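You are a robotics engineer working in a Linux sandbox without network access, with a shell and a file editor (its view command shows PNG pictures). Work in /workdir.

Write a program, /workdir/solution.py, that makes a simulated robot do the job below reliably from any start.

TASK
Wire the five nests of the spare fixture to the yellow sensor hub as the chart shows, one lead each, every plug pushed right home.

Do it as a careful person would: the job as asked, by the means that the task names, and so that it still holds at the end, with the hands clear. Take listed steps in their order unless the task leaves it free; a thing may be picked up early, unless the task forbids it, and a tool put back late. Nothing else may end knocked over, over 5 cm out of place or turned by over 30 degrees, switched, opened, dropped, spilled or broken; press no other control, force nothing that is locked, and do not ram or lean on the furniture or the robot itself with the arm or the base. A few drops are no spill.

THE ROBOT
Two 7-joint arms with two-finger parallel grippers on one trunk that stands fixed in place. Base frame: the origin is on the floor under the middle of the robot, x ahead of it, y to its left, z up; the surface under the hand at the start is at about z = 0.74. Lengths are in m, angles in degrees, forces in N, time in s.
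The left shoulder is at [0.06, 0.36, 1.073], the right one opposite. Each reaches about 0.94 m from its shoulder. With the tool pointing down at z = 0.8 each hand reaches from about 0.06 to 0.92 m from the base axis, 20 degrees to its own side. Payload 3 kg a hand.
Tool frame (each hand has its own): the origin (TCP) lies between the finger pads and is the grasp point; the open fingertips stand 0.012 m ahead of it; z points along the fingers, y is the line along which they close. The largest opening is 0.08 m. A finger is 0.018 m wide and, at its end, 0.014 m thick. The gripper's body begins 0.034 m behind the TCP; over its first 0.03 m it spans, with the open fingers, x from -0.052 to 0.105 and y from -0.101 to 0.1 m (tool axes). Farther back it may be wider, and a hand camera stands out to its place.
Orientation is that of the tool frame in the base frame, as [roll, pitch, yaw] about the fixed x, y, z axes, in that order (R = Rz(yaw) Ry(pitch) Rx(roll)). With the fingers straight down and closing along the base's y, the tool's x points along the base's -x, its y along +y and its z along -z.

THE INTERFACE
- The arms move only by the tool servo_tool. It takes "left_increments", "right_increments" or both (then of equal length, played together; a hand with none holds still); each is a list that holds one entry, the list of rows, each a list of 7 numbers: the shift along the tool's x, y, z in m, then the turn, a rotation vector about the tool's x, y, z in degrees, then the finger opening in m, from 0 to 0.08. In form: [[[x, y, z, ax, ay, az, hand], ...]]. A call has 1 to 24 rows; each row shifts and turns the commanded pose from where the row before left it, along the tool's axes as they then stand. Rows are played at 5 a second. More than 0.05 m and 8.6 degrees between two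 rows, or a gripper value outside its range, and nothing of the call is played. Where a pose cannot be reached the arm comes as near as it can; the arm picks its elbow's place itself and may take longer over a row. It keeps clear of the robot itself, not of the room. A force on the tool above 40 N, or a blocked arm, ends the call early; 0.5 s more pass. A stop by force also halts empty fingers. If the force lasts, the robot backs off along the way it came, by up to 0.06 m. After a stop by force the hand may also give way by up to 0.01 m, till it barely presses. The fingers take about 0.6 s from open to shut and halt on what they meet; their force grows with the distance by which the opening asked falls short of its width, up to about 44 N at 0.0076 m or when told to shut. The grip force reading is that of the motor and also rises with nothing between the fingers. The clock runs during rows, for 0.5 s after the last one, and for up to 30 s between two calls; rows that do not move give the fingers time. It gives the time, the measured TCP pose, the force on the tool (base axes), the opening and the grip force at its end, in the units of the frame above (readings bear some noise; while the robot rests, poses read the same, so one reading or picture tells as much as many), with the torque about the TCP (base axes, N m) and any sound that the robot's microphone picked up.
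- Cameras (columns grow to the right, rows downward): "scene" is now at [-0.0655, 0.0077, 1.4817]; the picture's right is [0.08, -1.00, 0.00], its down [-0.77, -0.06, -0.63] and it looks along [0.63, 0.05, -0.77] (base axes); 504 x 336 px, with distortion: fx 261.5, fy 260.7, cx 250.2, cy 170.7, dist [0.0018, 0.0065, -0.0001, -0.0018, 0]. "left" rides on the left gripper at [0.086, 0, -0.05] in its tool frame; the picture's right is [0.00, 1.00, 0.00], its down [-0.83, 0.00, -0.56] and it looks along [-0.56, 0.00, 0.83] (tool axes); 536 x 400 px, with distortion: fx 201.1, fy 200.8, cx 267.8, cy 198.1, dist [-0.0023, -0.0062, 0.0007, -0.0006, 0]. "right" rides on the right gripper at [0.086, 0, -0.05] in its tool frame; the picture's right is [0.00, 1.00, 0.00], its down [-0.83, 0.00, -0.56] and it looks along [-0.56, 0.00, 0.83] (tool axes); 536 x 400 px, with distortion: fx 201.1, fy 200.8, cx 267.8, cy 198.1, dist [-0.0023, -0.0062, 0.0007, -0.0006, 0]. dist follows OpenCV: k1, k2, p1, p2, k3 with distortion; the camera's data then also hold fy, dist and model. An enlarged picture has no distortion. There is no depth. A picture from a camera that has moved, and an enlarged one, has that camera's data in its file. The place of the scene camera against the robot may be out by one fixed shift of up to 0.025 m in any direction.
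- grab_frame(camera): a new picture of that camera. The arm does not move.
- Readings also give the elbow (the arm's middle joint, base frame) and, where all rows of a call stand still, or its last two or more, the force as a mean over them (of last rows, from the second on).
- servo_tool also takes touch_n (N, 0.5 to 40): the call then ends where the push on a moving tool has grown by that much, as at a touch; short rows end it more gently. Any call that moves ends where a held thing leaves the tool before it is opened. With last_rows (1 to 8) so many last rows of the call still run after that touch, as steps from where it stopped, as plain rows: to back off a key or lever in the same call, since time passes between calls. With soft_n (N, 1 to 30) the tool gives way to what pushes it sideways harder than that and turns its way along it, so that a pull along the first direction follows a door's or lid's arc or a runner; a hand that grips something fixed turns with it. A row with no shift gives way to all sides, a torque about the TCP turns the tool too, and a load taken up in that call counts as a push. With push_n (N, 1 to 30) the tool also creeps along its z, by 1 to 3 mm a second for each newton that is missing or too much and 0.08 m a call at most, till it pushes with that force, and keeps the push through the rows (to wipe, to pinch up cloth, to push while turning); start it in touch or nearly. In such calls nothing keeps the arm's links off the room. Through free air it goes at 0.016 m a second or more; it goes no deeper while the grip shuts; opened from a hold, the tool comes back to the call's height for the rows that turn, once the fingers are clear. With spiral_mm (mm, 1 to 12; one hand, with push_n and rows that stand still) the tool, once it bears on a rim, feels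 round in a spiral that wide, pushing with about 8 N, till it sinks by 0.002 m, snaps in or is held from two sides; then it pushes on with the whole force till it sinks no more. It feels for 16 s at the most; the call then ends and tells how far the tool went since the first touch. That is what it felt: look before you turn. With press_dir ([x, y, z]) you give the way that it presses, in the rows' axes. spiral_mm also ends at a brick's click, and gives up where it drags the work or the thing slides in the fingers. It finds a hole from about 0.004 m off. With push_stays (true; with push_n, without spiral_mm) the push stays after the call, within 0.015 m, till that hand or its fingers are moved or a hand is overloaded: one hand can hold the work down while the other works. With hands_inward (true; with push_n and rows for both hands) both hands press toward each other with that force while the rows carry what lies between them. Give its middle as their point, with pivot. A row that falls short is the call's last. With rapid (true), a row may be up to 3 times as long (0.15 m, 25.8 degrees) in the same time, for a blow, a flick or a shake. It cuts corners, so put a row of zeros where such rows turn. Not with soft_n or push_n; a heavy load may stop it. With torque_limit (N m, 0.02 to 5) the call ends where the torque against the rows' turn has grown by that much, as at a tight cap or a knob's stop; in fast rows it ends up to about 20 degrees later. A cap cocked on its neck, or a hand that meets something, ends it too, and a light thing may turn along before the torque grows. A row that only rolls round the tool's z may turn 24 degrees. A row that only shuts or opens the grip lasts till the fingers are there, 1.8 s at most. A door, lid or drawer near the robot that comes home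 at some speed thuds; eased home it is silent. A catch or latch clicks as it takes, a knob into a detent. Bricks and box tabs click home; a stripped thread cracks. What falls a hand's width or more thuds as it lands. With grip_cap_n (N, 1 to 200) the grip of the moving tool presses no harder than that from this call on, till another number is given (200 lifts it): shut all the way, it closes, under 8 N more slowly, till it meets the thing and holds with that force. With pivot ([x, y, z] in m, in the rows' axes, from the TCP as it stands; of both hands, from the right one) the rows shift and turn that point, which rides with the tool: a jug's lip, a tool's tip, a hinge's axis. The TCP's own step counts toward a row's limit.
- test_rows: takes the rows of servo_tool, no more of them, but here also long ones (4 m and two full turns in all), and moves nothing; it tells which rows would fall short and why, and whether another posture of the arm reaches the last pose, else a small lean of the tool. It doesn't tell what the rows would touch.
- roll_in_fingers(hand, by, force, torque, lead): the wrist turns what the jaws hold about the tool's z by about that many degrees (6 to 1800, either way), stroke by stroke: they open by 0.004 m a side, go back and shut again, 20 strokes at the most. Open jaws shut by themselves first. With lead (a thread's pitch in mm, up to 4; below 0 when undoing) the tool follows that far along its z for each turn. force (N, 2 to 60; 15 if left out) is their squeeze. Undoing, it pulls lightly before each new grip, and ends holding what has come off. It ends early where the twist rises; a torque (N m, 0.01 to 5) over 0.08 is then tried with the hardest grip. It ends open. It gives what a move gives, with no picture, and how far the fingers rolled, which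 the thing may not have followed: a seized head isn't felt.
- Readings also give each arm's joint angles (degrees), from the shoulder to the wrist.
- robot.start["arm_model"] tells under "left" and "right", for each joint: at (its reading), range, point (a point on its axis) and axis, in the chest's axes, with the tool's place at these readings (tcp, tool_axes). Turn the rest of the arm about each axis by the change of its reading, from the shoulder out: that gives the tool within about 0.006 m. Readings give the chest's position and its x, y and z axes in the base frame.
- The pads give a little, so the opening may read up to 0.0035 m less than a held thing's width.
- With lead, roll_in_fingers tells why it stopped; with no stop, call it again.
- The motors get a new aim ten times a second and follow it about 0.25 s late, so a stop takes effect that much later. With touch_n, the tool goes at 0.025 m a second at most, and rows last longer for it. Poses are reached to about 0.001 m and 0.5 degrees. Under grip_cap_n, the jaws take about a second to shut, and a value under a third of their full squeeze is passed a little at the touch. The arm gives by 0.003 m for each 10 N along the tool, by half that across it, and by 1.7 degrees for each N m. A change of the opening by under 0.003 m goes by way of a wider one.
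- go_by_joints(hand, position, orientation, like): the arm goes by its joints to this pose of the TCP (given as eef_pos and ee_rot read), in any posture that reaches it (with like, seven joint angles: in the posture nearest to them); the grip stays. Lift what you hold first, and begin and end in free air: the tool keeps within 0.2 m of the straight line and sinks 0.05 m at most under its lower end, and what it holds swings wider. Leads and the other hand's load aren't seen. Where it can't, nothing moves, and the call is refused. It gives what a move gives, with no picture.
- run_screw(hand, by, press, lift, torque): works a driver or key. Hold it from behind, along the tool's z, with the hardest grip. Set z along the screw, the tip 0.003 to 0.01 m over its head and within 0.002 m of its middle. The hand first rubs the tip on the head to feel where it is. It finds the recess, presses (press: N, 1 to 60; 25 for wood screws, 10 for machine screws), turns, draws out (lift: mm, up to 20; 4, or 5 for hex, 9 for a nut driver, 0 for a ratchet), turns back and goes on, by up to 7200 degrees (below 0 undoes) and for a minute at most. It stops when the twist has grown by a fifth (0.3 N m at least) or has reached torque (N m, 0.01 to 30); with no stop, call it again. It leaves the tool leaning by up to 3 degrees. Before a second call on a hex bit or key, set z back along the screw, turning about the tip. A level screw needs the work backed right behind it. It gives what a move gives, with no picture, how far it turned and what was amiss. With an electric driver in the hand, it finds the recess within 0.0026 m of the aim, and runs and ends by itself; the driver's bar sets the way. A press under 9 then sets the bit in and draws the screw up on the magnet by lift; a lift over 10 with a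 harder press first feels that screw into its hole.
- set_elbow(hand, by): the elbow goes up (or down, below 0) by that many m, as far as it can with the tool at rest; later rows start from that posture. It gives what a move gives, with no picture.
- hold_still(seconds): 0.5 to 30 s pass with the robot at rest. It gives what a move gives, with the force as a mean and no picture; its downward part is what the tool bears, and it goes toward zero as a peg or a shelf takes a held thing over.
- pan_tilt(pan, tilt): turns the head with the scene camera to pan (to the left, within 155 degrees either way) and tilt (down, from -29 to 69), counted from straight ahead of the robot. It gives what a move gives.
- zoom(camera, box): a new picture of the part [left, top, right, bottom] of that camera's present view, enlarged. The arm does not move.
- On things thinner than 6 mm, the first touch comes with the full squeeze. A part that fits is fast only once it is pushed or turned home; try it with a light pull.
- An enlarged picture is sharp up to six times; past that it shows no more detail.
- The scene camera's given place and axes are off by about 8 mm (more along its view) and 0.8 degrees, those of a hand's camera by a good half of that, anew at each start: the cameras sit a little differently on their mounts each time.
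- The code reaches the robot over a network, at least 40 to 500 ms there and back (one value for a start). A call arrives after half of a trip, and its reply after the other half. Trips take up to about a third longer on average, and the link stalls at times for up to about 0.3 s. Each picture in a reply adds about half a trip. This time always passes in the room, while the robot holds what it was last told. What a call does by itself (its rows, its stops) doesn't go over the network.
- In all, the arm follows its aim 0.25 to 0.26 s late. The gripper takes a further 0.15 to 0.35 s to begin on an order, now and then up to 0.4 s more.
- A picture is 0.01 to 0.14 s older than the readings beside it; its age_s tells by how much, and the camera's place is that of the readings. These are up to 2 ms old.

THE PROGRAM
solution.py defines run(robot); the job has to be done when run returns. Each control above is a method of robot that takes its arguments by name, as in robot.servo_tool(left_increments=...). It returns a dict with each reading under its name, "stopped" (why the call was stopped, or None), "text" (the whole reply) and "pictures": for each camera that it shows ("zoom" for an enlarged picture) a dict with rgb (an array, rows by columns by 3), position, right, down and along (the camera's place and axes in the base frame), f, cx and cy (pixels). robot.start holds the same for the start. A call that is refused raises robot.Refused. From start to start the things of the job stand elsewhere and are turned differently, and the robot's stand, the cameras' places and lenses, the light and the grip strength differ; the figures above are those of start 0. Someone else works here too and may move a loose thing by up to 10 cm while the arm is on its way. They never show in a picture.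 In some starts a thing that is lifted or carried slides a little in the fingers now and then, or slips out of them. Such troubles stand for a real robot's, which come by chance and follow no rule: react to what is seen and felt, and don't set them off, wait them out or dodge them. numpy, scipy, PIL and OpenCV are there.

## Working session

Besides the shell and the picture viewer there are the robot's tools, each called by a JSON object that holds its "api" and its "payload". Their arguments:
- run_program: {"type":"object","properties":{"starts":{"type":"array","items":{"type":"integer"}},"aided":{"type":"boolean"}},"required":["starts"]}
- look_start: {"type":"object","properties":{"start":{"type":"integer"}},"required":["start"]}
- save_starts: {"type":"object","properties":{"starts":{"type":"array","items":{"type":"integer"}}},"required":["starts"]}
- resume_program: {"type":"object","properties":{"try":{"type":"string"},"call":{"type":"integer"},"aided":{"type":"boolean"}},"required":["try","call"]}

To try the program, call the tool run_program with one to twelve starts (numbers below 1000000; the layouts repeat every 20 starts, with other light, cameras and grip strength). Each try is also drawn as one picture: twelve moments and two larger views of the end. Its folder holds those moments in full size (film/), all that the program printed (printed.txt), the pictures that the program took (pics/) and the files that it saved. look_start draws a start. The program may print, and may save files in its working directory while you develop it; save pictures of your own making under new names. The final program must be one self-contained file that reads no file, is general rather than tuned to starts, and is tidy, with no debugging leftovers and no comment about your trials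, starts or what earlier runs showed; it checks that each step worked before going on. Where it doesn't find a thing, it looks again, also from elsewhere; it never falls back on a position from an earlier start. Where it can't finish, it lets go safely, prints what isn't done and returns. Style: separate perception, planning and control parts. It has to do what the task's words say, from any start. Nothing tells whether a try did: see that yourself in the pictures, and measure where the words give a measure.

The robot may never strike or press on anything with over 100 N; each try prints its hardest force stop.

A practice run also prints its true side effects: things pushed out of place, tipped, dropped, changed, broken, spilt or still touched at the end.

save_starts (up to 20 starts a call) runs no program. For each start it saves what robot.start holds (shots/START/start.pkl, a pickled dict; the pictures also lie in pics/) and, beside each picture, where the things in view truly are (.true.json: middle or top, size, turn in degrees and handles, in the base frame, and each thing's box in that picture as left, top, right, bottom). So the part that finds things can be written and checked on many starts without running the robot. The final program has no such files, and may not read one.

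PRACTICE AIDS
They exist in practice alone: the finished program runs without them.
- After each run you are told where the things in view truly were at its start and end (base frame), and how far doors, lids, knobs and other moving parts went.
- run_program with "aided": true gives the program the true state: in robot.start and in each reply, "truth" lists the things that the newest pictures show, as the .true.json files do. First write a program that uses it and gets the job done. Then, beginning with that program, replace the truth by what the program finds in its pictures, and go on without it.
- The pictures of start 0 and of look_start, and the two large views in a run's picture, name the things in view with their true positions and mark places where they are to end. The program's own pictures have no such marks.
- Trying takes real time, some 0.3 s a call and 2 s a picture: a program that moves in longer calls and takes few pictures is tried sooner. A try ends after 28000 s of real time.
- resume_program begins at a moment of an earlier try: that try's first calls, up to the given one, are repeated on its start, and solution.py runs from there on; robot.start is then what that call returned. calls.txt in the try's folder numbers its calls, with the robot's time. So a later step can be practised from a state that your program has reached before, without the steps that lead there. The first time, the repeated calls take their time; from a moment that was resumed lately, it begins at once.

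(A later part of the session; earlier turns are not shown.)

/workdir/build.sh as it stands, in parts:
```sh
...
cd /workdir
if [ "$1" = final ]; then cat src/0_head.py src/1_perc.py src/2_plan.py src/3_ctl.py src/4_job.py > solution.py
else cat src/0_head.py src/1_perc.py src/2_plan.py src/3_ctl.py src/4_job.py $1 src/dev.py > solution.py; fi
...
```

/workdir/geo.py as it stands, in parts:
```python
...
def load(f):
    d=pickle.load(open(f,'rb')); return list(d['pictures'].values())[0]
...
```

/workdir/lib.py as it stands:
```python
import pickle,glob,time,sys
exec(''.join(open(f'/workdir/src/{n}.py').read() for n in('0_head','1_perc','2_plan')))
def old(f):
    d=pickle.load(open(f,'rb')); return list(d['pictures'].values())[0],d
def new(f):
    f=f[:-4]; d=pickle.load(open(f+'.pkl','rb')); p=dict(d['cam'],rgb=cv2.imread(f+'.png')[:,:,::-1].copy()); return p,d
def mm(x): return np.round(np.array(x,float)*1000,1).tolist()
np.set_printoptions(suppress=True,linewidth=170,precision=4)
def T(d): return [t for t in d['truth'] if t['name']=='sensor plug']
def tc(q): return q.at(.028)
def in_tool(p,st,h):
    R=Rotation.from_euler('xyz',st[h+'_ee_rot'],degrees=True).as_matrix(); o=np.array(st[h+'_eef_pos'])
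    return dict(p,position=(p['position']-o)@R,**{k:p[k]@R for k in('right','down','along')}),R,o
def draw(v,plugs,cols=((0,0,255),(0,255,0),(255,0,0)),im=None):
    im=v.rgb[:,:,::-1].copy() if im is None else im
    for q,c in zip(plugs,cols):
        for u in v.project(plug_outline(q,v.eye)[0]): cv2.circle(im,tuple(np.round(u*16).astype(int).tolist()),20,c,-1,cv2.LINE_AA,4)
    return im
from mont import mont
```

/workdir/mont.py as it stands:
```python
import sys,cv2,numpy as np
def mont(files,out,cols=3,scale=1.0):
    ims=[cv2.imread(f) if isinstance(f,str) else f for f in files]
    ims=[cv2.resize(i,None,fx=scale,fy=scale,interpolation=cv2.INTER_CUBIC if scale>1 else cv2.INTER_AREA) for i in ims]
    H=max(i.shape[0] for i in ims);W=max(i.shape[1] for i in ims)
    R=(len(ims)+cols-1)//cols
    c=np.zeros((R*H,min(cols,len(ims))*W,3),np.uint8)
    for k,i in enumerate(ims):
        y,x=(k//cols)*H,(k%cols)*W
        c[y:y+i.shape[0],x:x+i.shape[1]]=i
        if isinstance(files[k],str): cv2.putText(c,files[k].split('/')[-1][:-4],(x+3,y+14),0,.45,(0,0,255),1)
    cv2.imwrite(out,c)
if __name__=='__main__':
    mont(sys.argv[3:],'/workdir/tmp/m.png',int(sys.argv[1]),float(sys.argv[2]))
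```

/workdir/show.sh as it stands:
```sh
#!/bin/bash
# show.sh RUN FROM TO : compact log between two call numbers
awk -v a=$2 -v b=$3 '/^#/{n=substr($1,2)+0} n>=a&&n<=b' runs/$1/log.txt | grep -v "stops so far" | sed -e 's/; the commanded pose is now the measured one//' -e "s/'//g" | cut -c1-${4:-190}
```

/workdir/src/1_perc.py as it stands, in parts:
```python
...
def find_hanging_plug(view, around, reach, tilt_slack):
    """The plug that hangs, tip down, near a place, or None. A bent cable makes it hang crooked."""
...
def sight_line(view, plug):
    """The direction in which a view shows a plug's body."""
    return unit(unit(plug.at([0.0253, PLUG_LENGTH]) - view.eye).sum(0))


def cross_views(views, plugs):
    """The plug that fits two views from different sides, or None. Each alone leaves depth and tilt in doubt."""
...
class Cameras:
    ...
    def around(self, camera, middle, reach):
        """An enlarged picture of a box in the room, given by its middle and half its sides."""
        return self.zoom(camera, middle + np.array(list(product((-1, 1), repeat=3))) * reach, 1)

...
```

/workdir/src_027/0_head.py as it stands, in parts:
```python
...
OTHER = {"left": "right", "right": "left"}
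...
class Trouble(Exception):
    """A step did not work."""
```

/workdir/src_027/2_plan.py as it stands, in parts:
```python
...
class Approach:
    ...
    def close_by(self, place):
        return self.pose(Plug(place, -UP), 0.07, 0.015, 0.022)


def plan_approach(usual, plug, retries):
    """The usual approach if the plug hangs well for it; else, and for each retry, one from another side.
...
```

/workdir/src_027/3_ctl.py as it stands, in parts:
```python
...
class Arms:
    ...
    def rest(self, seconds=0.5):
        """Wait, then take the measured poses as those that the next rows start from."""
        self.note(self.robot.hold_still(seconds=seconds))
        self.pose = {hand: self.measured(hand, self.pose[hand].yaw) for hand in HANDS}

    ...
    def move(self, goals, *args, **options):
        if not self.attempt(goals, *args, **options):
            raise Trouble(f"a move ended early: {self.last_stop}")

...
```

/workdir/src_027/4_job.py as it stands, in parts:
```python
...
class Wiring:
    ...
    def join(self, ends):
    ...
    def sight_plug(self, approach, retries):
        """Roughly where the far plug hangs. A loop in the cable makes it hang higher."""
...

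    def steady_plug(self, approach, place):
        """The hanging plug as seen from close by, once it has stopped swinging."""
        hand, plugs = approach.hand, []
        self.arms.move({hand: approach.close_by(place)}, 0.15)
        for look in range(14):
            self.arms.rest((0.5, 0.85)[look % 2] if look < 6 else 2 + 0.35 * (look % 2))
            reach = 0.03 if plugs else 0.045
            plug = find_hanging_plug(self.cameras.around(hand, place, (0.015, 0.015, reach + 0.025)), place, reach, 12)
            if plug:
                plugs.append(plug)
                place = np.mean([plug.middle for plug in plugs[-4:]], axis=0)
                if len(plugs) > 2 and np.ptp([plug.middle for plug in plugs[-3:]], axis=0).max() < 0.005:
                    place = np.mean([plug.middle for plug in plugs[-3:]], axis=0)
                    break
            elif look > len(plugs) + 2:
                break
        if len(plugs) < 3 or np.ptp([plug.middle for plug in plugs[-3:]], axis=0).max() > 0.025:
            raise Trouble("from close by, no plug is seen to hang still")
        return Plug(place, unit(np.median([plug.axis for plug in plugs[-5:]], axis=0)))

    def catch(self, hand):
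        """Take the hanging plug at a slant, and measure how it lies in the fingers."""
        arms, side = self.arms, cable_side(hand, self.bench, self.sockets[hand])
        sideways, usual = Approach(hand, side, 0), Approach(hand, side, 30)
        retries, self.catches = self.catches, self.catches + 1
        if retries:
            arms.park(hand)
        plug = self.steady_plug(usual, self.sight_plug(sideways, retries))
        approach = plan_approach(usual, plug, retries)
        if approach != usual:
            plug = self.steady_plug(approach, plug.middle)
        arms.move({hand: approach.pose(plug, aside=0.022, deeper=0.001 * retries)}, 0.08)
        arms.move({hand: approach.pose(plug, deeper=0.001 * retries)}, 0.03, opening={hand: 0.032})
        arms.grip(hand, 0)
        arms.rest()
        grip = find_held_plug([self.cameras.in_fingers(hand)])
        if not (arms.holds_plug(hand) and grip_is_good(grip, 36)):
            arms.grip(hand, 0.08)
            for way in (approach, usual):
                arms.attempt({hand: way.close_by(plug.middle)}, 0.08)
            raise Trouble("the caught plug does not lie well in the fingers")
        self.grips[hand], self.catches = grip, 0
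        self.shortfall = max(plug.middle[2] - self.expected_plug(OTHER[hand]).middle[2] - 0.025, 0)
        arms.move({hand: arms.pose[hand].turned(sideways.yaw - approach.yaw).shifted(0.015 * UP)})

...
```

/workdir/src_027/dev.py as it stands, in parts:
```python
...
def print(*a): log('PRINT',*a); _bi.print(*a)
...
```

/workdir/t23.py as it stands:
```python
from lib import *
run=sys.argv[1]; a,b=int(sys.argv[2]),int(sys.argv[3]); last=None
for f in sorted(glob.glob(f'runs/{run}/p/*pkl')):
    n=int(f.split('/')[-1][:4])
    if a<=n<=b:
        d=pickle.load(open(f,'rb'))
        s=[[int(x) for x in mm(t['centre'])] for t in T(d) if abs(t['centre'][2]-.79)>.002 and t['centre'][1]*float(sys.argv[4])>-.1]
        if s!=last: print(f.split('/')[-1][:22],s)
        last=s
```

```bash
cd /workdir && python3 - <<'E'
p='src/4_job.py'; s=open(p).read()
a=s.index("    def steady_plug(self, approach, place):"); b=s.index("    def catch(self, hand):")
s=s[:a]+'''    def watch_plug(self, approach, place):
        """A close view of the hanging plug once it has stopped swinging, and the plug as it shows it."""
        hand, lines = approach.hand, []
        self.arms.move({hand: approach.close_by(place)}, 0.15)
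        for look in range(16):
            self.arms.rest((0.5, 0.85)[look % 2] if look < 6 else 2 + 0.35 * (look % 2))
            view = self.cameras.around(hand, place, (0.015, 0.015, 0.07))
            plug = find_hanging_plug(view, place, 0.045, 12)
            if plug:
                lines.append(sight_line(view, plug))
                if len(lines) > 2 and np.ptp(lines[-3:], axis=0).max() < 0.018:
                    return view, plug
            elif look > len(lines) + 2:
                break
        raise Trouble("from close by, no plug is seen to hang still")

    def measure_plug(self, one_way, other_way, place):
        """The hanging plug, from two sides."""
        first_view, first = self.watch_plug(one_way, place)
        second_view, second = self.watch_plug(other_way, first.middle)
        plug = cross_views([first_view, second_view], [first, second])
        if plug is None:
            raise Trouble("two views of the hanging plug do not agree")
        return plug

'''+s[b:]
s=s.replace('''        plug = self.steady_plug(usual, self.sight_plug(sideways, retries))
        approach = plan_approach(usual, plug, retries)
        if approach != usual:
            plug = self.steady_plug(approach, plug.middle)
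''','''        plug = self.measure_plug(sideways, usual, self.sight_plug(sideways, retries))
        approach = plan_approach(usual, plug, retries)
        arms.move({hand: approach.close_by(plug.middle)}, 0.15)
''')
open(p,'w').write(s)
E
grep -n "lean = " src/1_perc.py; python3 t23.py 027_start138 0 700 1 | cut -c1-200 | head -60; grep -n "PRINT" runs/027_start138/log.txt | cut -c1-120
```

```text
316:    lean = radius[:, None] / max((eye - plug.middle) @ near, 0.01)
0005_g-survey_scene.pk [[788, 441, 747], [728, 406, 747], [565, 344, 747], [497, 332, 748], [557, 260, 747], [482, 270, 747]]
0064_catch-sight_plug_ [[788, 441, 747], [728, 406, 747], [534, 232, 874], [566, 289, 1072], [563, 229, 1446], [564, 209, 1006]]
0069_catch-steady_plug [[788, 441, 747], [728, 406, 747], [534, 232, 874], [566, 289, 1072], [563, 228, 1446], [564, 209, 1006]]
0076_catch-in_fingers_ [[788, 441, 747], [728, 406, 747], [537, 243, 872], [567, 289, 1072], [563, 228, 1446], [561, 212, 1004]]
0087_catch-sight_plug_ [[788, 441, 747], [728, 406, 747], [461, 313, 856], [424, 309, 933], [446, 330, 1045], [568, 310, 1441]]
0090_catch-steady_plug [[788, 441, 747], [728, 406, 747], [374, 311, 803], [369, 292, 878], [572, 213, 1029], [568, 310, 1441]]
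0092_catch-steady_plug [[788, 441, 747], [728, 406, 747], [353, 325, 803], [375, 295, 878], [514, 247, 1026], [568, 310, 1441]]
0094_catch-steady_plug [[788, 441, 747], [728, 406, 747], [361, 328, 803], [373, 289, 878], [542, 304, 1027], [568, 310, 1441]]
0096_catch-steady_plug [[788, 441, 747], [728, 406, 747], [370, 318, 802], [364, 284, 878], [558, 195, 1033], [568, 310, 1441]]
0098_catch-steady_plug [[788, 441, 747], [728, 406, 747], [370, 315, 802], [363, 288, 878], [520, 314, 1030], [568, 310, 1441]]
0100_catch-steady_plug [[788, 441, 747], [728, 406, 747], [371, 323, 803], [362, 288, 878], [562, 246, 1027], [568, 310, 1441]]
0105_catch-sight_plug_ [[788, 441, 747], [728, 406, 747], [438, 323, 937], [447, 300, 1013], [562, 265, 1027], [568, 310, 1441]]
0108_catch-sight_plug_ [[788, 441, 747], [728, 406, 747], [486, 362, 827], [490, 348, 903], [536, 269, 1026], [568, 310, 1441]]
0111_catch-steady_plug [[788, 441, 747], [728, 406, 747], [436, 291, 792], [462, 253, 868], [538, 263, 1026], [568, 310, 1441]]
0113_catch-steady_plug [[788, 441, 747], [728, 406, 747], [447, 279, 792], [470, 260, 868], [538, 262, 1026], [568, 310, 1441]]
0115_catch-steady_plug [[788, 441, 747], [728, 406, 747], [445, 277, 792], [467, 264, 868], [538, 262, 1026], [568, 310, 1441]]
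0118_catch-steady_plug [[788, 441, 747], [728, 406, 747], [488, 176, 794], [516, 191, 870], [538, 262, 1026], [568, 310, 1441]]
0120_catch-steady_plug [[788, 441, 747], [728, 406, 747], [486, 174, 794], [516, 191, 870], [538, 262, 1026], [568, 310, 1441]]
0122_catch-steady_plug [[788, 441, 747], [728, 406, 747], [486, 174, 794], [515, 191, 870], [538, 262, 1026], [568, 310, 1441]]
0127_catch-in_fingers_ [[788, 441, 747], [728, 406, 747], [529, 238, 783], [570, 252, 859], [540, 264, 1024], [568, 310, 1441]]
0138_plug_in-in_finger [[788, 441, 747], [728, 406, 747], [619, -25, 796], [569, -19, 800], [567, -41, 931]]
0141_plug_in-in_finger [[788, 441, 747], [728, 406, 747], [622, -28, 788], [580, -7, 786], [566, -40, 860]]
0166_plug_in-in_finger [[788, 441, 747], [728, 406, 747], [401, 531, 863], [405, 495, 911]]
0169_plug_in-in_finger [[788, 441, 747], [728, 406, 747], [400, 530, 863], [406, 493, 911]]
0191_pick-table_views_ [[788, 441, 747], [728, 406, 747], [403, 529, 862], [409, 493, 911]]
0192_pick-table_views_ [[788, 441, 747], [728, 406, 747], [403, 529, 862], [410, 493, 911]]
0215_catch-sight_plug_ [[788, 441, 747], [728, 406, 747], [494, -46, 802]]
0218_catch-steady_plug [[788, 441, 747], [728, 406, 747], [501, -65, 811]]
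0227_catch-in_fingers_ [[788, 441, 747], [728, 406, 747], [505, -74, 817]]
0238_catch-sight_plug_ [[788, 441, 747], [728, 406, 747]]
0260_plug_in-in_finger [[788, 441, 747], [728, 406, 747], [437, 251, 758], [475, 251, 771], [561, 52, 930], [463, 264, 936]]
0263_plug_in-in_finger [[788, 441, 747], [728, 406, 747], [437, 251, 758], [476, 242, 771], [561, 53, 861], [463, 264, 936]]
0287_plug_in-in_finger [[788, 441, 747], [728, 406, 747], [459, 167, 754], [490, 112, 777], [483, 78, 932]]
0290_plug_in-in_finger [[788, 441, 747], [728, 406, 747], [461, 167, 755], [490, 130, 756], [484, 78, 862]]
0317_pick-table_views_ [[788, 441, 747], [728, 406, 747], [253, 566, 8], [306, 620, 8]]
0394_plug_in-in_finger [[788, 441, 747], [728, 406, 747], [253, 566, 8], [306, 620, 8], [460, 77, 938]]
0420_plug_in-in_finger [[788, 441, 747], [728, 406, 747], [253, 566, 8], [306, 620, 8], [483, 24, 931]]
0423_plug_in-in_finger [[788, 441, 747], [728, 406, 747], [253, 566, 8], [306, 620, 8], [484, 22, 863]]
0443_pick-table_views_ [[788, 441, 747], [728, 406, 747], [253, 566, 8], [306, 620, 8]]
0466_catch-sight_plug_ [[551, 249, 978], [564, 230, 1446], [253, 566, 8], [306, 620, 8]]
0478_catch-in_fingers_ [[549, 253, 977], [564, 230, 1446], [253, 566, 8], [306, 620, 8]]
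0489_catch-sight_plug_ [[565, 309, 1440], [528, 217, 1049], [253, 566, 8], [306, 620, 8]]
0501_catch-in_fingers_ [[565, 309, 1440], [532, 218, 1046], [253, 566, 8], [306, 620, 8]]
0511_plug_in-in_finger [[461, -62, 934], [568, 147, 930], [253, 566, 8], [306, 620, 8]]
0514_plug_in-in_finger [[461, -62, 934], [565, 147, 862], [253, 566, 8], [306, 620, 8]]
0537_plug_in-in_finger [[484, -82, 931], [253, 566, 8], [306, 620, 8]]
0540_plug_in-in_finger [[483, -83, 862], [253, 566, 8], [306, 620, 8]]
0560_pick-table_views_ [[253, 566, 8], [306, 620, 8]]
64:PRINT nest 3 to hub E: from close by, no plug is seen to hang still
429:PRINT nest 5 to hub C: the cable has no room round it
446:PRINT nest 5 to hub C: the cable has no room round it
464:PRINT nest 5 to hub C: the cable has no room round it
481:PRINT nest 5 to hub C: the cable has no room round it
499:PRINT nest 5 to hub C: the cable has no room round it
526:PRINT nest 5 to hub C: the lead is caught fast
544:PRINT nest 5 to hub C: the cable has no room round it
562:PRINT nest 5 to hub C: the cable has no room round it
580:PRINT nest 5 to hub C: the cable has no room round it
597:PRINT nest 5 to hub C: the cable has no room round it
614:PRINT nest 5 to hub C: the cable has no room round it
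632:PRINT nest 5 to hub C: the cable has no room round it
650:PRINT nest 5 to hub C: the cable has no room round it
667:PRINT nest 5 to hub C: the cable has no room round it
684:PRINT nest 5 to hub C: the cable has no room round it
702:PRINT nest 5 to hub C: the cable has no room round it
720:PRINT nest 5 to hub C: the cable has no room round it
737:PRINT nest 5 to hub C: the cable has no room round it
738:PRINT Giving up, as too many steps have failed. Not done: nest 5 to hub C.
```

```bash
cd /workdir; ./show.sh 027_start138 36 70 150 | grep -v TEXT; cd runs/027_start138; ls film | head -20; ls p | sed -n '/^00[3-7]/p' | grep png; python3 ../../mont.py 3 0.8 p/004*table_views*png p/00[45]*take_plug*png p/0064*png p/0069*png p/0076*png
```

```text
#39 t85.6 pick/park/glide  L2 [450,500,1100] F[1,0,0] g79.8 J[-6,-25,-12,139,-5,65,-104] R2 [449,-500,1101] F[0,0,0] g80.1 J[4,-26,-22,139,-10,66,-101
 LYING 0041 6 of 6 [[794, 441] h0 err[7.0, 0.3, -0.1], [733, 405] h-0 err[6.3, -0.6, -0.1], [568, 344] h-21 err[4.4, -0.2, -0.0], [499, 331] h-21 err[
 LYING 0041 4 of 4 [[569, -424] h-0 err[8.4, -8.8, -0.0], [507, -460] h0 err[7.4, -9.3, -0.0], [553, -362] h12 err[8.0, -7.9, -0.0], [605, -314] h12 e
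#42 t93.1 pick/take_plug/glide  L16 [503,383,1060] F[0,0,0] g79.8 J[10,-17,-13,139,-5,58,-152]
#43 t97.1 pick/take_plug/glide  L16 [554,265,1022] F[1,1,0] g79.8 J[23,-4,-12,131,-1,52,-204]
#44 t99.6 pick/take_plug/glide  L8 [556,266,851] F[0,0,1] g79.8 J[21,15,-9,136,5,28,-209]
 LYING 0046 1 of 1 [[555, 260] h-35 err[-0.4, -0.0, -0.1]]
#47 t103.5 pick/take_plug/close_on_table/glide  L2 [548,265,813] F[0,1,0] g28.3 J[12,19,-1,137,1,22,-206]
#48 t105.2 pick/take_plug/close_on_table/glide  L4 [548,264,774] F[0,-1,0] g28.3 J[4,26,5,135,-8,18,-198]
#50 t109.7 pick/take_plug/close_on_table/glide {touch_n: 3} L11 [550,265,760] F[0,0,0] g28.3 J[-1,29,9,134,-16,17,-192]
#52 t114.9 pick/take_plug/close_on_table/glide {touch_n: 3} L15 [550,265,753] F[1,1,-1] g28.3 J[-1,30,9,134,-16,16,-191]
#53 t116.8 pick/take_plug/close_on_table/grip  L3 [550,265,753] F[1,1,0] g13.8 J[-1,30,9,134,-16,16,-191]
#55 t123.5 pick/lift/glide {touch_n: 5} L11 [551,265,851] F[1,1,-1] g13.8 J[-7,15,17,137,-9,28,-197]
#56 t133.9 pick/lift/glide {touch_n: 5} L22 [551,267,1065] F[0,0,0] g13.8 J[-7,-14,18,137,3,43,-206]
#57 t144.3 pick/lift/glide {touch_n: 5} L22 [552,267,1279] F[0,0,-1] g13.8 J[-5,-25,14,121,3,59,-208]
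#59 t147.0 hold_up/park/glide  R2 [449,-500,1101] F[0,0,0] g80.1 J[4,-26,-22,139,-10,66,-100]
#60 t150.7 hold_up/glide  L14 [557,234,1440] F[0,0,-2] g13.8 J[74,-49,-44,121,-7,29,-206]
#61 t154.4 catch/sight_plug/glide  R14 [498,-189,1062] F[0,0,0] g80.1 J[22,-13,-6,135,16,57,-77]
#62 t158.1 catch/sight_plug/glide  R14 [547,123,1025] F[0,0,0] g80.1 J[33,20,6,103,35,47,-62]
 HANG 0064 [563.8, 212.2, 1006.7] err[-0.2, 3.1, -0.3] ax[-0.01, -0.07] exp[550.4, 245.5, 974.4] 
#65 t163.2 catch/steady_plug/glide  R8 [536,143,1032] F[0,0,0] g80.1 J[43,16,2,111,29,26,-27]
 HANG 0067 [563.3, 208.7, 1007.2] err[-0.7, -0.3, 0.2] ax[-0.01, -0.01] 
 HANG 0069 [563.1, 208.3, 1007.3] err[-0.9, -0.7, 0.3] ax[-0.0, -0.0] 
 HANG 0071 [563.0, 208.3, 1007.3] err[-1.0, -0.8, 0.3] ax[-0.0, -0.0] 
 TURN right far side -1 30 -0.01 -0.01
00_0s.png
01_51s.png
02_105s.png
03_228s.png
04_355s.png
05_557s.png
06_765s.png
07_950s.png
08_1170s.png
09_1601s.png
10_1975s.png
11_2322s.png
0032_g-survey-measure_sockets_right.png
0036_g-survey-study_chart_scene.png
0037_g-survey-study_chart_scene.png
0040_pick-table_views_scene.png
0041_pick-table_views_scene.png
0046_pick-take_plug_left.png
0064_catch-sight_plug_right.png
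0067_catch-steady_plug_right.png
0069_catch-steady_plug_right.png
0071_catch-steady_plug_right.png
0076_catch-in_fingers_right.png
```

View /workdir/tmp/m.png

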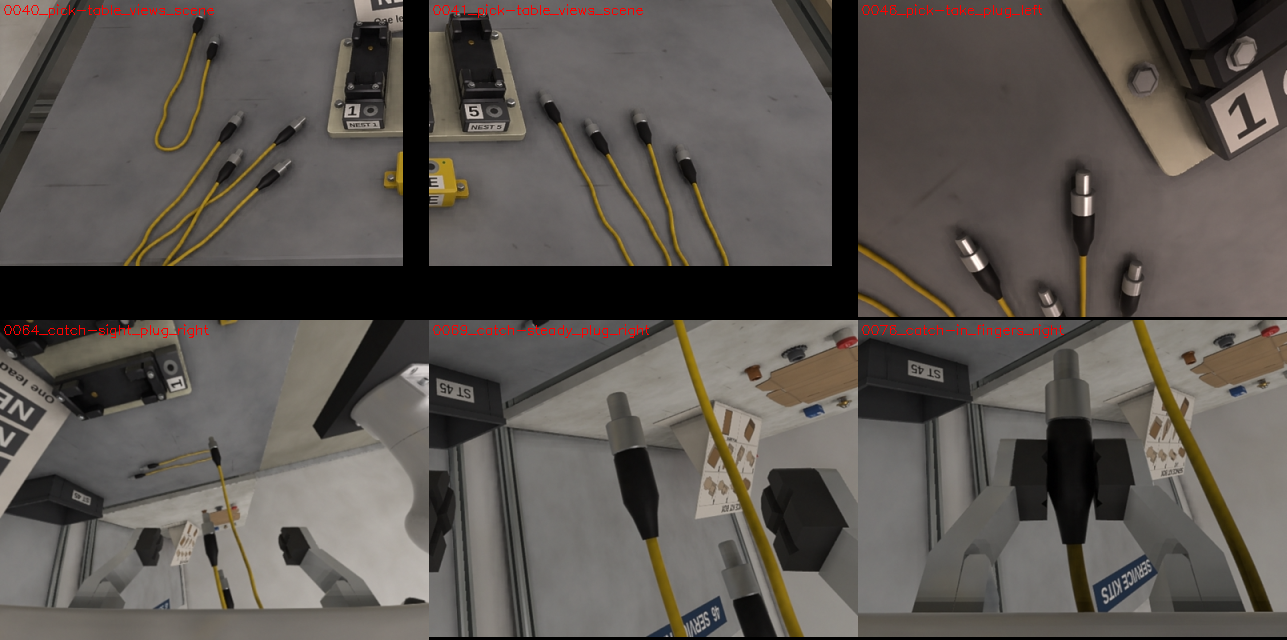

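```bash
cd /workdir && cat > t27.py <<'E'
from lib import *
import re
for run in sorted(glob.glob('runs/027_*'))+['runs/026_start118','runs/024_start98']+glob.glob('runs/02*_start82'):
    out=[]; prev=None
    for f in sorted(glob.glob(run+'/p/*pkl')):
        k=f.split('/')[-1]
        if 'sight_plug' in k or 'steady' in k or 'take_plug' in k:
            d=pickle.load(open(f,'rb')); st=d['state']; cam=k.split('_')[-1][:-4]
            if 'take_plug' in k: out.append(f"\n   {k[:4]} tare {st[cam+'_wrist_force'][2]:.2f} |"); prev=cam; continue
            h=OTHER[cam]
            if h!=prev: continue
            air=[t for t in T(d) if t['centre'][2]>.8]
            out.append(f"{st[h+'_wrist_force'][2]:.2f}"+('*' if len(air)>2 else ''))
    print(run[5:],' '.join(out)[:420])
E
python3 t27.py | head -70; python3 - <<'E'
import pickle,glob
f=sorted(glob.glob('/workdir/runs/027_start138/p/0064*pkl'))[0]; d=pickle.load(open(f,'rb')); print(d['state']); print(d['truth'][:3])
E
```

```text
027_start120 
   0045 tare -0.90 | 0.20 -0.10 -0.30 0.60 
   0184 tare 0.30 | 
   0204 tare 0.60 | 0.40 -0.10 -0.50 -0.60 
   0333 tare 0.40 | 
   0346 tare -0.50 | -1.30 -0.30 -1.20 -0.60 
   0464 tare 0.20 | 
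   0527 tare 0.00 | 0.10 -0.20 0.00 -0.60 -1.80 -0.10 -1.00 
   0702 tare -0.10 | 0.80 -0.40 0.20 -0.80
027_start121 
   0043 tare 0.00 | -0.50 -0.60 -0.70 -0.40 
   0169 tare 0.50 | -0.20 -0.60 -0.90 -0.60 
   0294 tare 0.50 | -0.60 -0.80 -0.10 -0.50 
   0412 tare 0.30 | -0.20 -0.80 -0.30 -0.70 
   0531 tare -0.70 | -0.80 0.60 0.30 -0.10 -0.80 -0.10 -0.10
027_start122 
   0045 tare 0.50 | -0.40* -0.60* -1.10* -0.70* 
   0180 tare -0.70 | -0.20 0.10 -0.20 -0.50 
   0297 tare 0.50 | -0.90 -0.10 -1.30 -0.30 -1.00 -0.20 -0.10 
   0428 tare -0.40 | -0.70 -0.10 0.00 -0.30 
   0888 tare -1.20 | 0.20 0.50 -0.30 -0.10 0.00 -1.20 -0.20 -0.10 -0.60 0.10 -0.30 0.00 -0.50 -0.70 0.00 0.20 -0.70 -0.50 -0.50 -0.30 -0.80 -0.30 -0.30 -0.60 -1.00 -0.10 -0.50 -0.50 0.40 -0.50 
   1056 tare 0.50 | -0.
027_start128 
   0043 tare -0.80 | 0.00 -0.80 -0.50 -0.40 
   0193 tare 0.30 | 0.20 -0.30 0.40 -0.40 
   0327 tare 0.10 | -0.70 -1.20 -0.50 -0.30 
   0448 tare -0.20 | -0.60 -0.80 -0.60 -0.40 
   0565 tare 0.10 | -0.60 -0.30 -0.70 0.00 -0.20 0.00 0.20
027_start129 
   0047 tare 0.10 | -1.00 -0.10 -0.40 0.40 
   0179 tare -0.70 | -0.60 -0.20 -0.40 -0.50 -1.10 -0.50 -0.90 -1.50 -0.20 -1.00 -1.70 
   0352 tare 0.80 | -0.10 -0.40 -0.30 0.10 -0.60 -0.70 -0.90 0.30 -0.10 -0.10 0.50 -1.10 -0.80 -1.40 0.10 
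   0510 tare -0.30 | -0.50 0.90 -1.10 -0.50 
   0629 tare 0.00 | -0.70 -1.60 0.00 -1.20 -0.90 -1.60 -0.80 -0.80
027_start131 
   0046 tare 0.50 | 0.30 -0.80 -0.70 -1.10 
   0177 tare 0.30 | -0.30 -0.80 0.30 -0.20 
   0305 tare 0.60 | -1.00 -0.40 -0.20 -0.50
027_start133 
   0045 tare -0.30 | -0.60 -0.20 -0.80 -0.80 
   0177 tare -0.20 | 
   0200 tare 0.30 | -0.50 0.30 -0.40 -0.90 
   0319 tare 0.40 | -0.50 -2.40 -0.80 -0.90 -0.30 -0.70 -0.10 
   0445 tare -0.30 | 0.10 -0.30 -0.40 0.80 
   0563 tare 0.30 | -0.20 -0.50 -0.50 -0.50
027_start134 
   0045 tare 0.10 | -1.10 -0.40 -0.80 -0.60 
   0172 tare -0.30 | 0.20 -0.80 -1.80 -1.10 
   0295 tare -0.30 | -1.30 -0.70 -0.50 -1.40 -0.20 0.10 -0.40 
   0420 tare 0.80 | 0.10 -1.10 0.20 -0.50 
   0567 tare 0.80 | -0.40 -1.00 -0.80 -0.70
027_start135 
   0046 tare -0.10 | 0.20 0.10 -0.40 -1.50 
   0179 tare -0.50 | -0.70 -0.70 -0.70 -0.60 
   0308 tare 0.50 | -0.60 -0.20 -0.30 -0.10 
   0424 tare -0.30 | -0.40 -1.20 -0.20 -1.30 
   0551 tare 0.10 | -0.90 -0.90 0.40 -0.60
027_start136 
   0043 tare -0.30 | -0.70 -0.30 -0.60 -1.00 -0.40 -0.50 -0.90 -0.90 -0.40 -0.10 0.10 0.70 -0.10 -0.50 -0.70 
   0195 tare -0.20 | -1.60 -0.70 -0.20 0.50 
   0367 tare 1.00 | -0.60 -0.20 -0.80 -1.20 
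   0495 tare -0.20 | 
   0514 tare 0.10 | -1.10 0.40 0.10 -1.40 
   0633 tare -0.30 | 
   0702 tare 0.50 | 0.90 -0.80 -0.10 -1.00
027_start137 
   0043 tare 0.50 | -0.40 -1.10 -1.00 -0.70 
   0172 tare 0.40 | -0.50 -1.00 -0.60 -1.30 
   0292 tare -0.10 | -0.20 -0.70 -1.20 -0.80 -0.50 0.00 -0.30 -0.50 -0.20 
   0427 tare -0.50 | 0.20 -0.30 -0.60 -0.60 0.30 -0.90 1.00 -0.60 -0.90 -1.40 -0.80 -0.70 0.30 
{'stopped': None, 'time_s': 159.9, 'left_eef_pos': [0.5576, 0.2346, 1.4402], 'left_ee_rot': [-179.3, -70.2, -50.6], 'left_wrist_force': [0.4, -0.1, -0.9], 'left_mean force': [-0.12, 0.18, -0.72], 'left_ft_torque': [-0.02, 0.02, -0.02], 'left_finger_gap': 0.0138, 'left_finger_force': 32.5, 'left_joint angles': [74.0, -49.2, -44.6, 121.9, -7.2, 29.1, -206.9], 'left_elbow': [0.0607, 0.5705, 1.3232], 'right_eef_pos': [0.5473, 0.1231, 1.0251], 'right_ee_rot': [167.1, 28.7, -103.0], 'right_wrist_force': [-0.8, 1.1, 0.2], 'right_mean force': [-0.13, -0.23, 0.06], 'right_ft_torque': [-0.02, 0.02, -0.02], 'right_finger_gap': 0.0801, 'right_finger_force': 0.2, 'right_joint angles': [33.8, 20.5, 6.8, 103.0, 35.4, 47.1, -62.8], 'right_elbow': [0.2103, -0.2465, 1.3423], 'chest position': [-0.0, -0.0, 1.0731], 'chest axes': [[1.0, 0.0, 0.0], [0.0, 1.0, 0.0], [0.0, 0.0, 1.0]], 'head pan, tilt': [-0.9, 50.8]}
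[{'name': 'sensor lead', 'centre': [0.629, 0.427, 0.743], 'corners': [[0.535, 0.439, 0.742], [0.535, 0.413, 0.742], [0.76, 0.442, 0.747], [0.76, 0.442, 0.747]], 'top_z': 0.747}, {'name': 'sensor plug', 'centre': [0.788, 0.441, 0.747], 'size': [0.015, 0.015, 0.056], 'yaw': -90.0, 'tilt': 90, 'foot_top_z': [0.74, 0.755]}, {'name': 'sensor plug', 'centre': [0.728, 0.406, 0.747], 'size': [0.015, 0.015, 0.056], 'yaw': -90.0, 'tilt': 90, 'foot_top_z': [0.74, 0.755]}]
```

```bash
cd /workdir && python3 - <<'E'
import glob,cv2,numpy as np
from mont import mont
ims=[]
for lay in range(20):
    runs=[r for r in sorted(glob.glob('runs/02[3-7]_*')) if int(r.split('start')[1])%20==lay]
    fs=sorted(glob.glob(runs[-1]+'/p/*table_views_scene.png'))[:2]
    im=np.hstack([cv2.resize(cv2.imread(f),(240,160),interpolation=cv2.INTER_AREA) for f in fs]); cv2.putText(im,str(lay),(225,20),0,.7,(0,0,255),2); ims.append(im)
mont(ims,'tmp/m.png',3,1.0)
E
```

```text
(no output)
```

View /workdir/tmp/m.png

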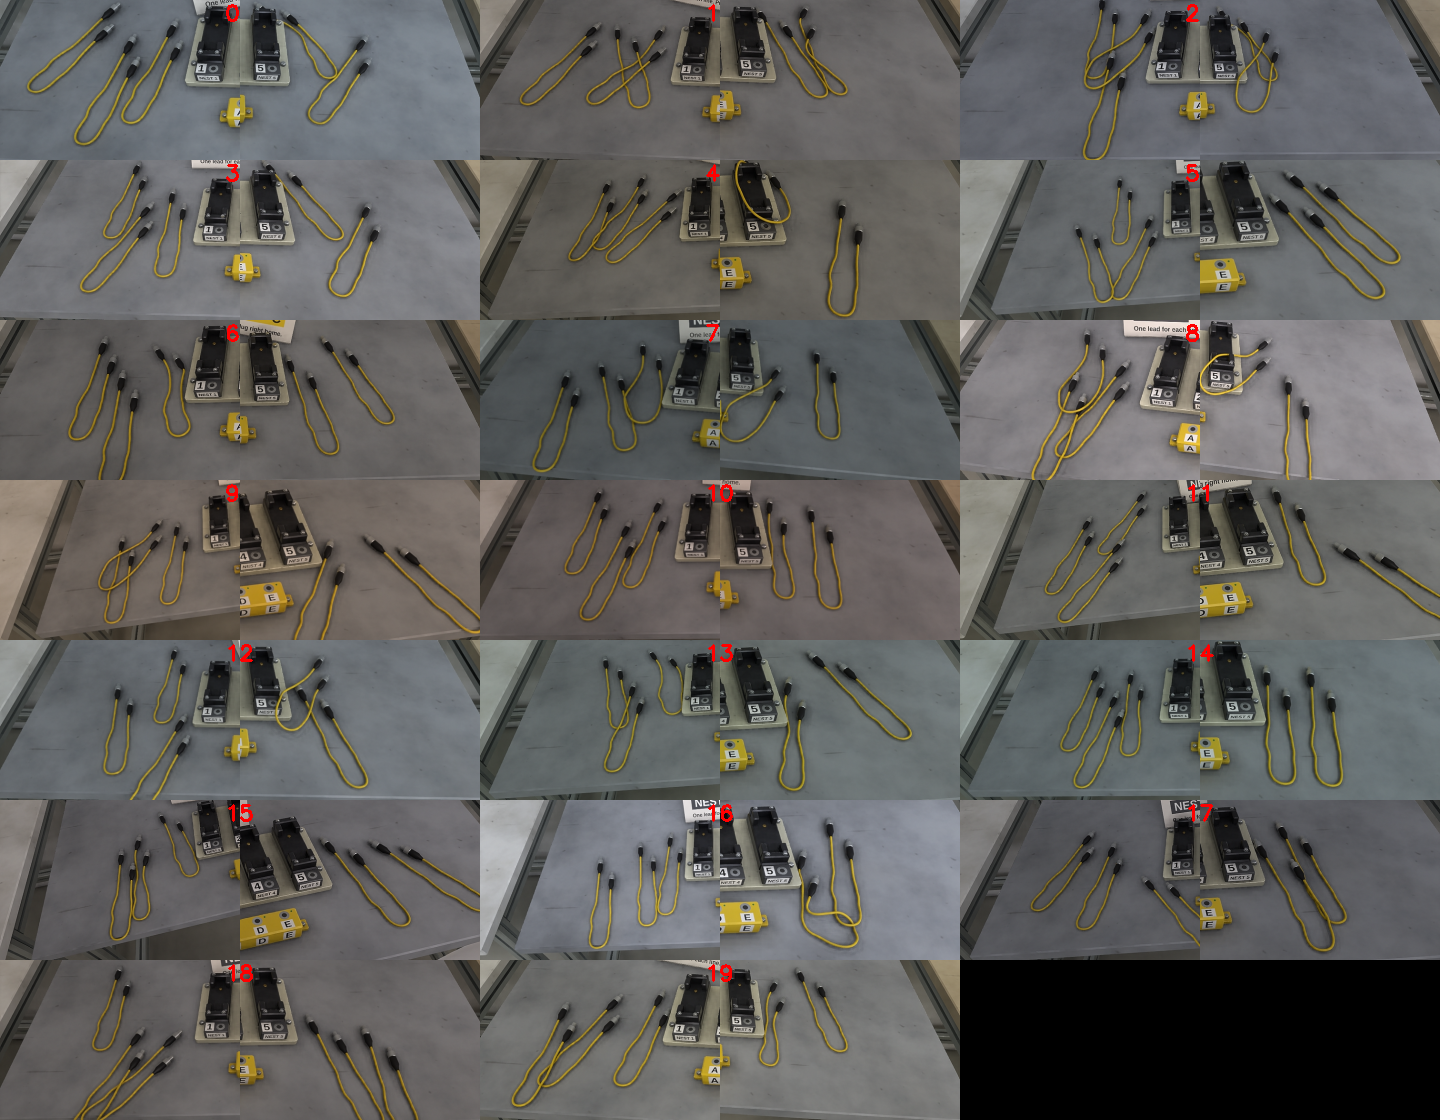

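```bash
cd /workdir && cat > t27.py <<'E'
from lib import *
import re
tare=[];one=[];two=[];cm=[]
for run in sorted(glob.glob('runs/027_*'))+['runs/026_start118','runs/024_start98']+glob.glob('runs/02*_start82'):
    prev=None; o=[];tt=[]; tl=None
    for f in sorted(glob.glob(run+'/p/*pkl')):
        k=f.split('/')[-1]
        if 'sight_plug' in k or 'steady' in k or 'take_plug' in k:
            d=pickle.load(open(f,'rb')); st=d['state']; cam=k.split('_')[-1][:-4]
            if 'take_plug' in k: tt.append(st[cam+'_mean force'][2]); prev=cam; continue
            h=OTHER[cam]
            air=[t for t in T(d) if t['centre'][2]>.8]
            if len(air)>2: two.append((run[9:],k[:4],st[h+'_mean force'][2]))
            elif h==prev: o.append(st[h+'_mean force'][2])
    print(run[5:],'tare %.2f +- %.2f'%(np.mean(tt),np.std(tt)),'one %.2f +- %.2f min %.2f'%(np.mean(o),np.std(o),min(o)))
print(two)
E
python3 t27.py | cut -c1-1800
```

```text
027_start120 tare 0.00 +- 0.15 one -0.41 +- 0.13 min -0.68
027_start121 tare -0.06 +- 0.09 one -0.50 +- 0.15 min -0.84
027_start122 tare 0.01 +- 0.12 one -0.47 +- 0.16 min -0.83
027_start128 tare -0.01 +- 0.06 one -0.44 +- 0.09 min -0.57
027_start129 tare -0.11 +- 0.09 one -0.49 +- 0.14 min -0.77
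027_start131 tare 0.05 +- 0.05 one -0.43 +- 0.12 min -0.59
027_start133 tare 0.07 +- 0.06 one -0.48 +- 0.12 min -0.66
027_start134 tare 0.08 +- 0.07 one -0.46 +- 0.13 min -0.70
027_start135 tare -0.01 +- 0.09 one -0.42 +- 0.15 min -0.79
027_start136 tare -0.01 +- 0.10 one -0.45 +- 0.11 min -0.70
027_start137 tare 0.12 +- 0.18 one -0.48 +- 0.16 min -0.83
027_start138 tare 0.04 +- 0.18 one -0.47 +- 0.09 min -0.64
026_start118 tare -0.07 +- 0.12 one -0.40 +- 0.15 min -0.64
024_start98 tare 0.04 +- 0.09 one -0.47 +- 0.17 min -0.74
024_start82 tare 0.02 +- 0.10 one -0.52 +- 0.15 min -0.83
[('start122', '0063', -0.74), ('start122', '0066', -0.76), ('start122', '0068', -0.63), ('start122', '0070', -0.77), ('start138', '0064', -0.72), ('start138', '0067', -1.05), ('start138', '0069', -1.01), ('start138', '0071', -0.79), ('start138', '0087', -0.51), ('start138', '0090', -0.37), ('start138', '0092', -0.58), ('start138', '0094', -0.28), ('start138', '0096', -0.5), ('start138', '0098', -0.46), ('start138', '0100', -0.5), ('start138', '0105', -0.29), ('start138', '0108', -0.53), ('start138', '0111', -0.54), ('start138', '0113', -0.77), ('start138', '0115', -0.32), ('start138', '0118', -0.45), ('start138', '0120', -0.36), ('start138', '0122', -0.18), ('start138', '0215', -0.5), ('start138', '0218', -0.49), ('start138', '0220', -0.35), ('start138', '0222', -0.61), ('start138', '0238', -0.77), ('start138', '0241', -1.04), ('start138', '0243', -0.91), ('start138', '0245', -1.09), ('start118', '0061', -0.76), ('start118', '0064', -0.56), ('start118', '0066', -0.89), ('start118', '0068', -0.93), ('start118', '0071', -0.71), ('start118', '0073', -0.89), ('start118', '0075', -0.9), ('start118', '0090', -0.8), ('start118', '0093', -0.84), ('start118', '0095', -0.92), ('start118', '0097', -1.0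), ('start118', '0099', -0.8), ('start118', '0101', -1.06), ('start118', '0103', -0.4), ('start118', '0110', -0.67), ('start118', '0113', -0.72), ('start118', '0115', -0.73), ('start118', '0117', -0.92), ('start98', '0063', -0.69), ('start98', '0066', -0.84), ('start98', '0068', -0.87), ('start98', '0070', -0.85), ('start82', '0066', -0.63), ('start82', '0069', -1.04), ('start82', '0071', -0.85), ('start82', '0073', -0.92)]
```

```bash
cd /workdir; python3 t23.py 027_start122 0 900 1 | cut -c1-170 | awk 'NR<8 || NR>26' | head -40; grep -n "CABLE\|LYING\|PRINT" runs/027_start122/log.txt | sed -n '12,62p' | cut -c1-150; cd runs/027_start122/p; ls | grep -E "table_views|lay_out" | grep png | sed -n '9,40p' | tr '\n' ' '
```

```text
0005_g-survey_scene.pk [[866, 415, 747], [812, 370, 747], [662, 347, 747], [602, 310, 747], [811, 293, 747], [744, 272, 747]]
0063_catch-sight_plug_ [[628, 179, 1122], [647, 157, 1315], [610, 193, 1448], [595, 206, 981], [752, 335, 748], [643, 291, 748]]
0066_catch-steady_plug [[628, 179, 1122], [647, 157, 1315], [610, 192, 1448], [595, 206, 981], [752, 335, 748], [643, 291, 748]]
0075_catch-in_fingers_ [[628, 179, 1122], [646, 157, 1314], [610, 192, 1448], [593, 212, 978], [752, 335, 748], [643, 291, 748]]
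0086_catch-sight_plug_ [[561, 128, 750], [573, 147, 756], [566, 214, 1006], [616, 273, 1437], [752, 335, 748], [643, 291, 748]]
0111_catch-in_fingers_ [[561, 128, 750], [573, 147, 756], [568, 211, 1005], [616, 273, 1437], [752, 335, 748], [643, 291, 748]]
0122_plug_in-in_finger [[561, 128, 750], [573, 147, 756], [509, 314, 937], [617, 101, 933], [752, 335, 748], [643, 291, 748]]
0423_pick-table_views_ [[561, 128, 750], [573, 147, 756]]
0490_plug_in-in_finger [[561, 128, 750], [573, 147, 756], [514, -13, 931], [614, 197, 934]]
0493_plug_in-in_finger [[561, 128, 750], [573, 147, 756], [514, -13, 931], [616, 197, 862]]
0516_plug_in-in_finger [[561, 128, 750], [573, 147, 756], [533, -33, 932]]
0519_plug_in-in_finger [[561, 128, 750], [573, 147, 756], [533, -33, 862]]
0541_pick-table_views_ [[561, 128, 750], [573, 147, 756]]
0883_pick-table_views_ [[751, 448, 748], [586, 483, 748]]
312: LYING 0428 2 of 2 ['[840, -184] h17 err[-1.0, 0.1, -1.0]', '[791, -235] h16 err[-1.2, -0.4, -1.1]']
397: LYING 0542 3 of 1 ['[664, 209] h-164 err[45.9, 13.0, -43.0]', '[704, 196] h163 err[85.1, 1.2, -43.0]', '[601, 153] h-14 err[29.7, 6.2, -9.0]']
398: LYING 0542 0 of 0 []
403: LYING 0549 0 of 1 []
404: LYING 0549 0 of 0 []
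410: CABLE 0563 0 [514.4, -132.0, 740.0] []
411:PRINT nest 5 to hub C: the cable has no room round it
414: LYING 0568 3 of 1 ['[664, 209] h-164 err[45.7, 13.1, -43.0]', '[798, 201] h-2 err[181.6, 5.6, -43.0]', '[804, 240] h12 err[186.9, 45.0, -43.0]']
415: LYING 0568 0 of 0 []
420: LYING 0575 0 of 1 []
421: LYING 0575 0 of 0 []
427: CABLE 0589 0 [534.4, 168.0, 740.0] []
428:PRINT nest 5 to hub C: the cable has no room round it
431: LYING 0594 1 of 1 ['[704, 197] h163 err[85.2, 1.3, -43.0]']
432: LYING 0594 0 of 0 []
437: LYING 0601 0 of 1 []
438: LYING 0601 0 of 0 []
446: CABLE 0617 44 [750.4, 184.0, 740.0] ([676.2, 113.0, 772.6], [741.4, 185.6, 799.2])
461:PRINT nest 5 to hub C: the lead is caught fast
464: LYING 0639 2 of 1 ['[805, 235] h99 err[187.2, 40.2, -43.1]', '[665, 209] h-164 err[46.1, 13.0, -42.9]']
465: LYING 0639 0 of 0 []
470: LYING 0646 0 of 1 []
471: LYING 0646 0 of 0 []
482: CABLE 0665 48 [750.4, -140.0, 740.0] ([740.5, -165.7, 773.2], [740.6, -72.9, 774.9])
483:PRINT nest 5 to hub C: the cable has no room round it
492: LYING 0677 2 of 1 ['[800, 234] h116 err[181.8, 39.1, -43.0]', '[664, 209] h-164 err[46.0, 12.9, -42.9]']
493: LYING 0677 0 of 0 []
498: LYING 0684 0 of 1 []
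499: LYING 0684 0 of 0 []
505: CABLE 0698 2 [514.4, -132.0, 740.0] ([536.8, -84.7, 746.1], [540.7, -65.6, 819.6])
506:PRINT nest 5 to hub C: the cable has no room round it
509: LYING 0703 2 of 1 ['[805, 235] h98 err[187.1, 40.1, -43.1]', '[665, 209] h-163 err[46.1, 12.9, -43.0]']
510: LYING 0703 0 of 0 []
515: LYING 0710 0 of 1 []
516: LYING 0710 0 of 0 []
522: CABLE 0724 0 [530.4, 172.0, 740.0] []
523:PRINT nest 5 to hub C: the cable has no room round it
526: LYING 0729 2 of 1 ['[805, 235] h98 err[187.2, 40.3, -43.1]', '[665, 209] h-164 err[46.2, 13.1, -42.9]']
527: LYING 0729 0 of 0 []
532: LYING 0736 0 of 1 []
533: LYING 0736 0 of 0 []
539: CABLE 0750 74 [750.4, 184.0, 740.0] ([674.4, 113.1, 773.8], [741.4, 223.8, 842.5])
550:PRINT nest 5 to hub C: the lead is caught fast
554: LYING 0770 3 of 1 ['[811, 211] h-68 err[194.3, 14.8, -43.0]', '[665, 209] h-164 err[46.0, 13.0, -42.9]', '[807, 231] h121 err[189.3, 36.0, -43.0]
555: LYING 0770 0 of 0 []
560: LYING 0777 0 of 1 []
561: LYING 0777 0 of 0 []
572: CABLE 0796 28 [750.4, -140.0, 740.0] ([740.5, -73.3, 773.5], [740.6, -72.6, 775.1])
573:PRINT nest 5 to hub C: the cable has no room round it
582: LYING 0808 2 of 1 ['[812, 211] h-69 err[194.3, 14.8, -43.0]', '[665, 209] h-164 err[46.1, 13.0, -42.9]']
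583: LYING 0808 0 of 0 []
0541_pick-table_views_scene.png 0542_pick-table_views_scene.png 0545_pick-table_views_left.png 0549_pick-table_views_right.png 0553_pick-lay_out_anew_right.png 0556_pick-lay_out_anew_right.png 0560_pick-lay_out_anew_right.png 0563_pick-lay_out_anew_right.png 0567_pick-table_views_scene.png 0568_pick-table_views_scene.png 0571_pick-table_views_left.png 0575_pick-table_views_right.png 0579_pick-lay_out_anew_left.png 0582_pick-lay_out_anew_left.png 0586_pick-lay_out_anew_left.png 0589_pick-lay_out_anew_left.png 0593_pick-table_views_scene.png 0594_pick-table_views_scene.png 0597_pick-table_views_left.png 0601_pick-table_views_right.png 0605_pick-lay_out_anew_left.png 0608_pick-lay_out_anew_left.png 0612_pick-lay_out_anew_left.png 0617_pick-lay_out_anew_left.png 0638_pick-table_views_scene.png 0639_pick-table_views_scene.png 0642_pick-table_views_left.png 0646_pick-table_views_right.png 0650_pick-lay_out_anew_right.png 0653_pick-lay_out_anew_right.png 0657_pick-lay_out_anew_right.png 0665_pick-lay_out_anew_right.png 
```

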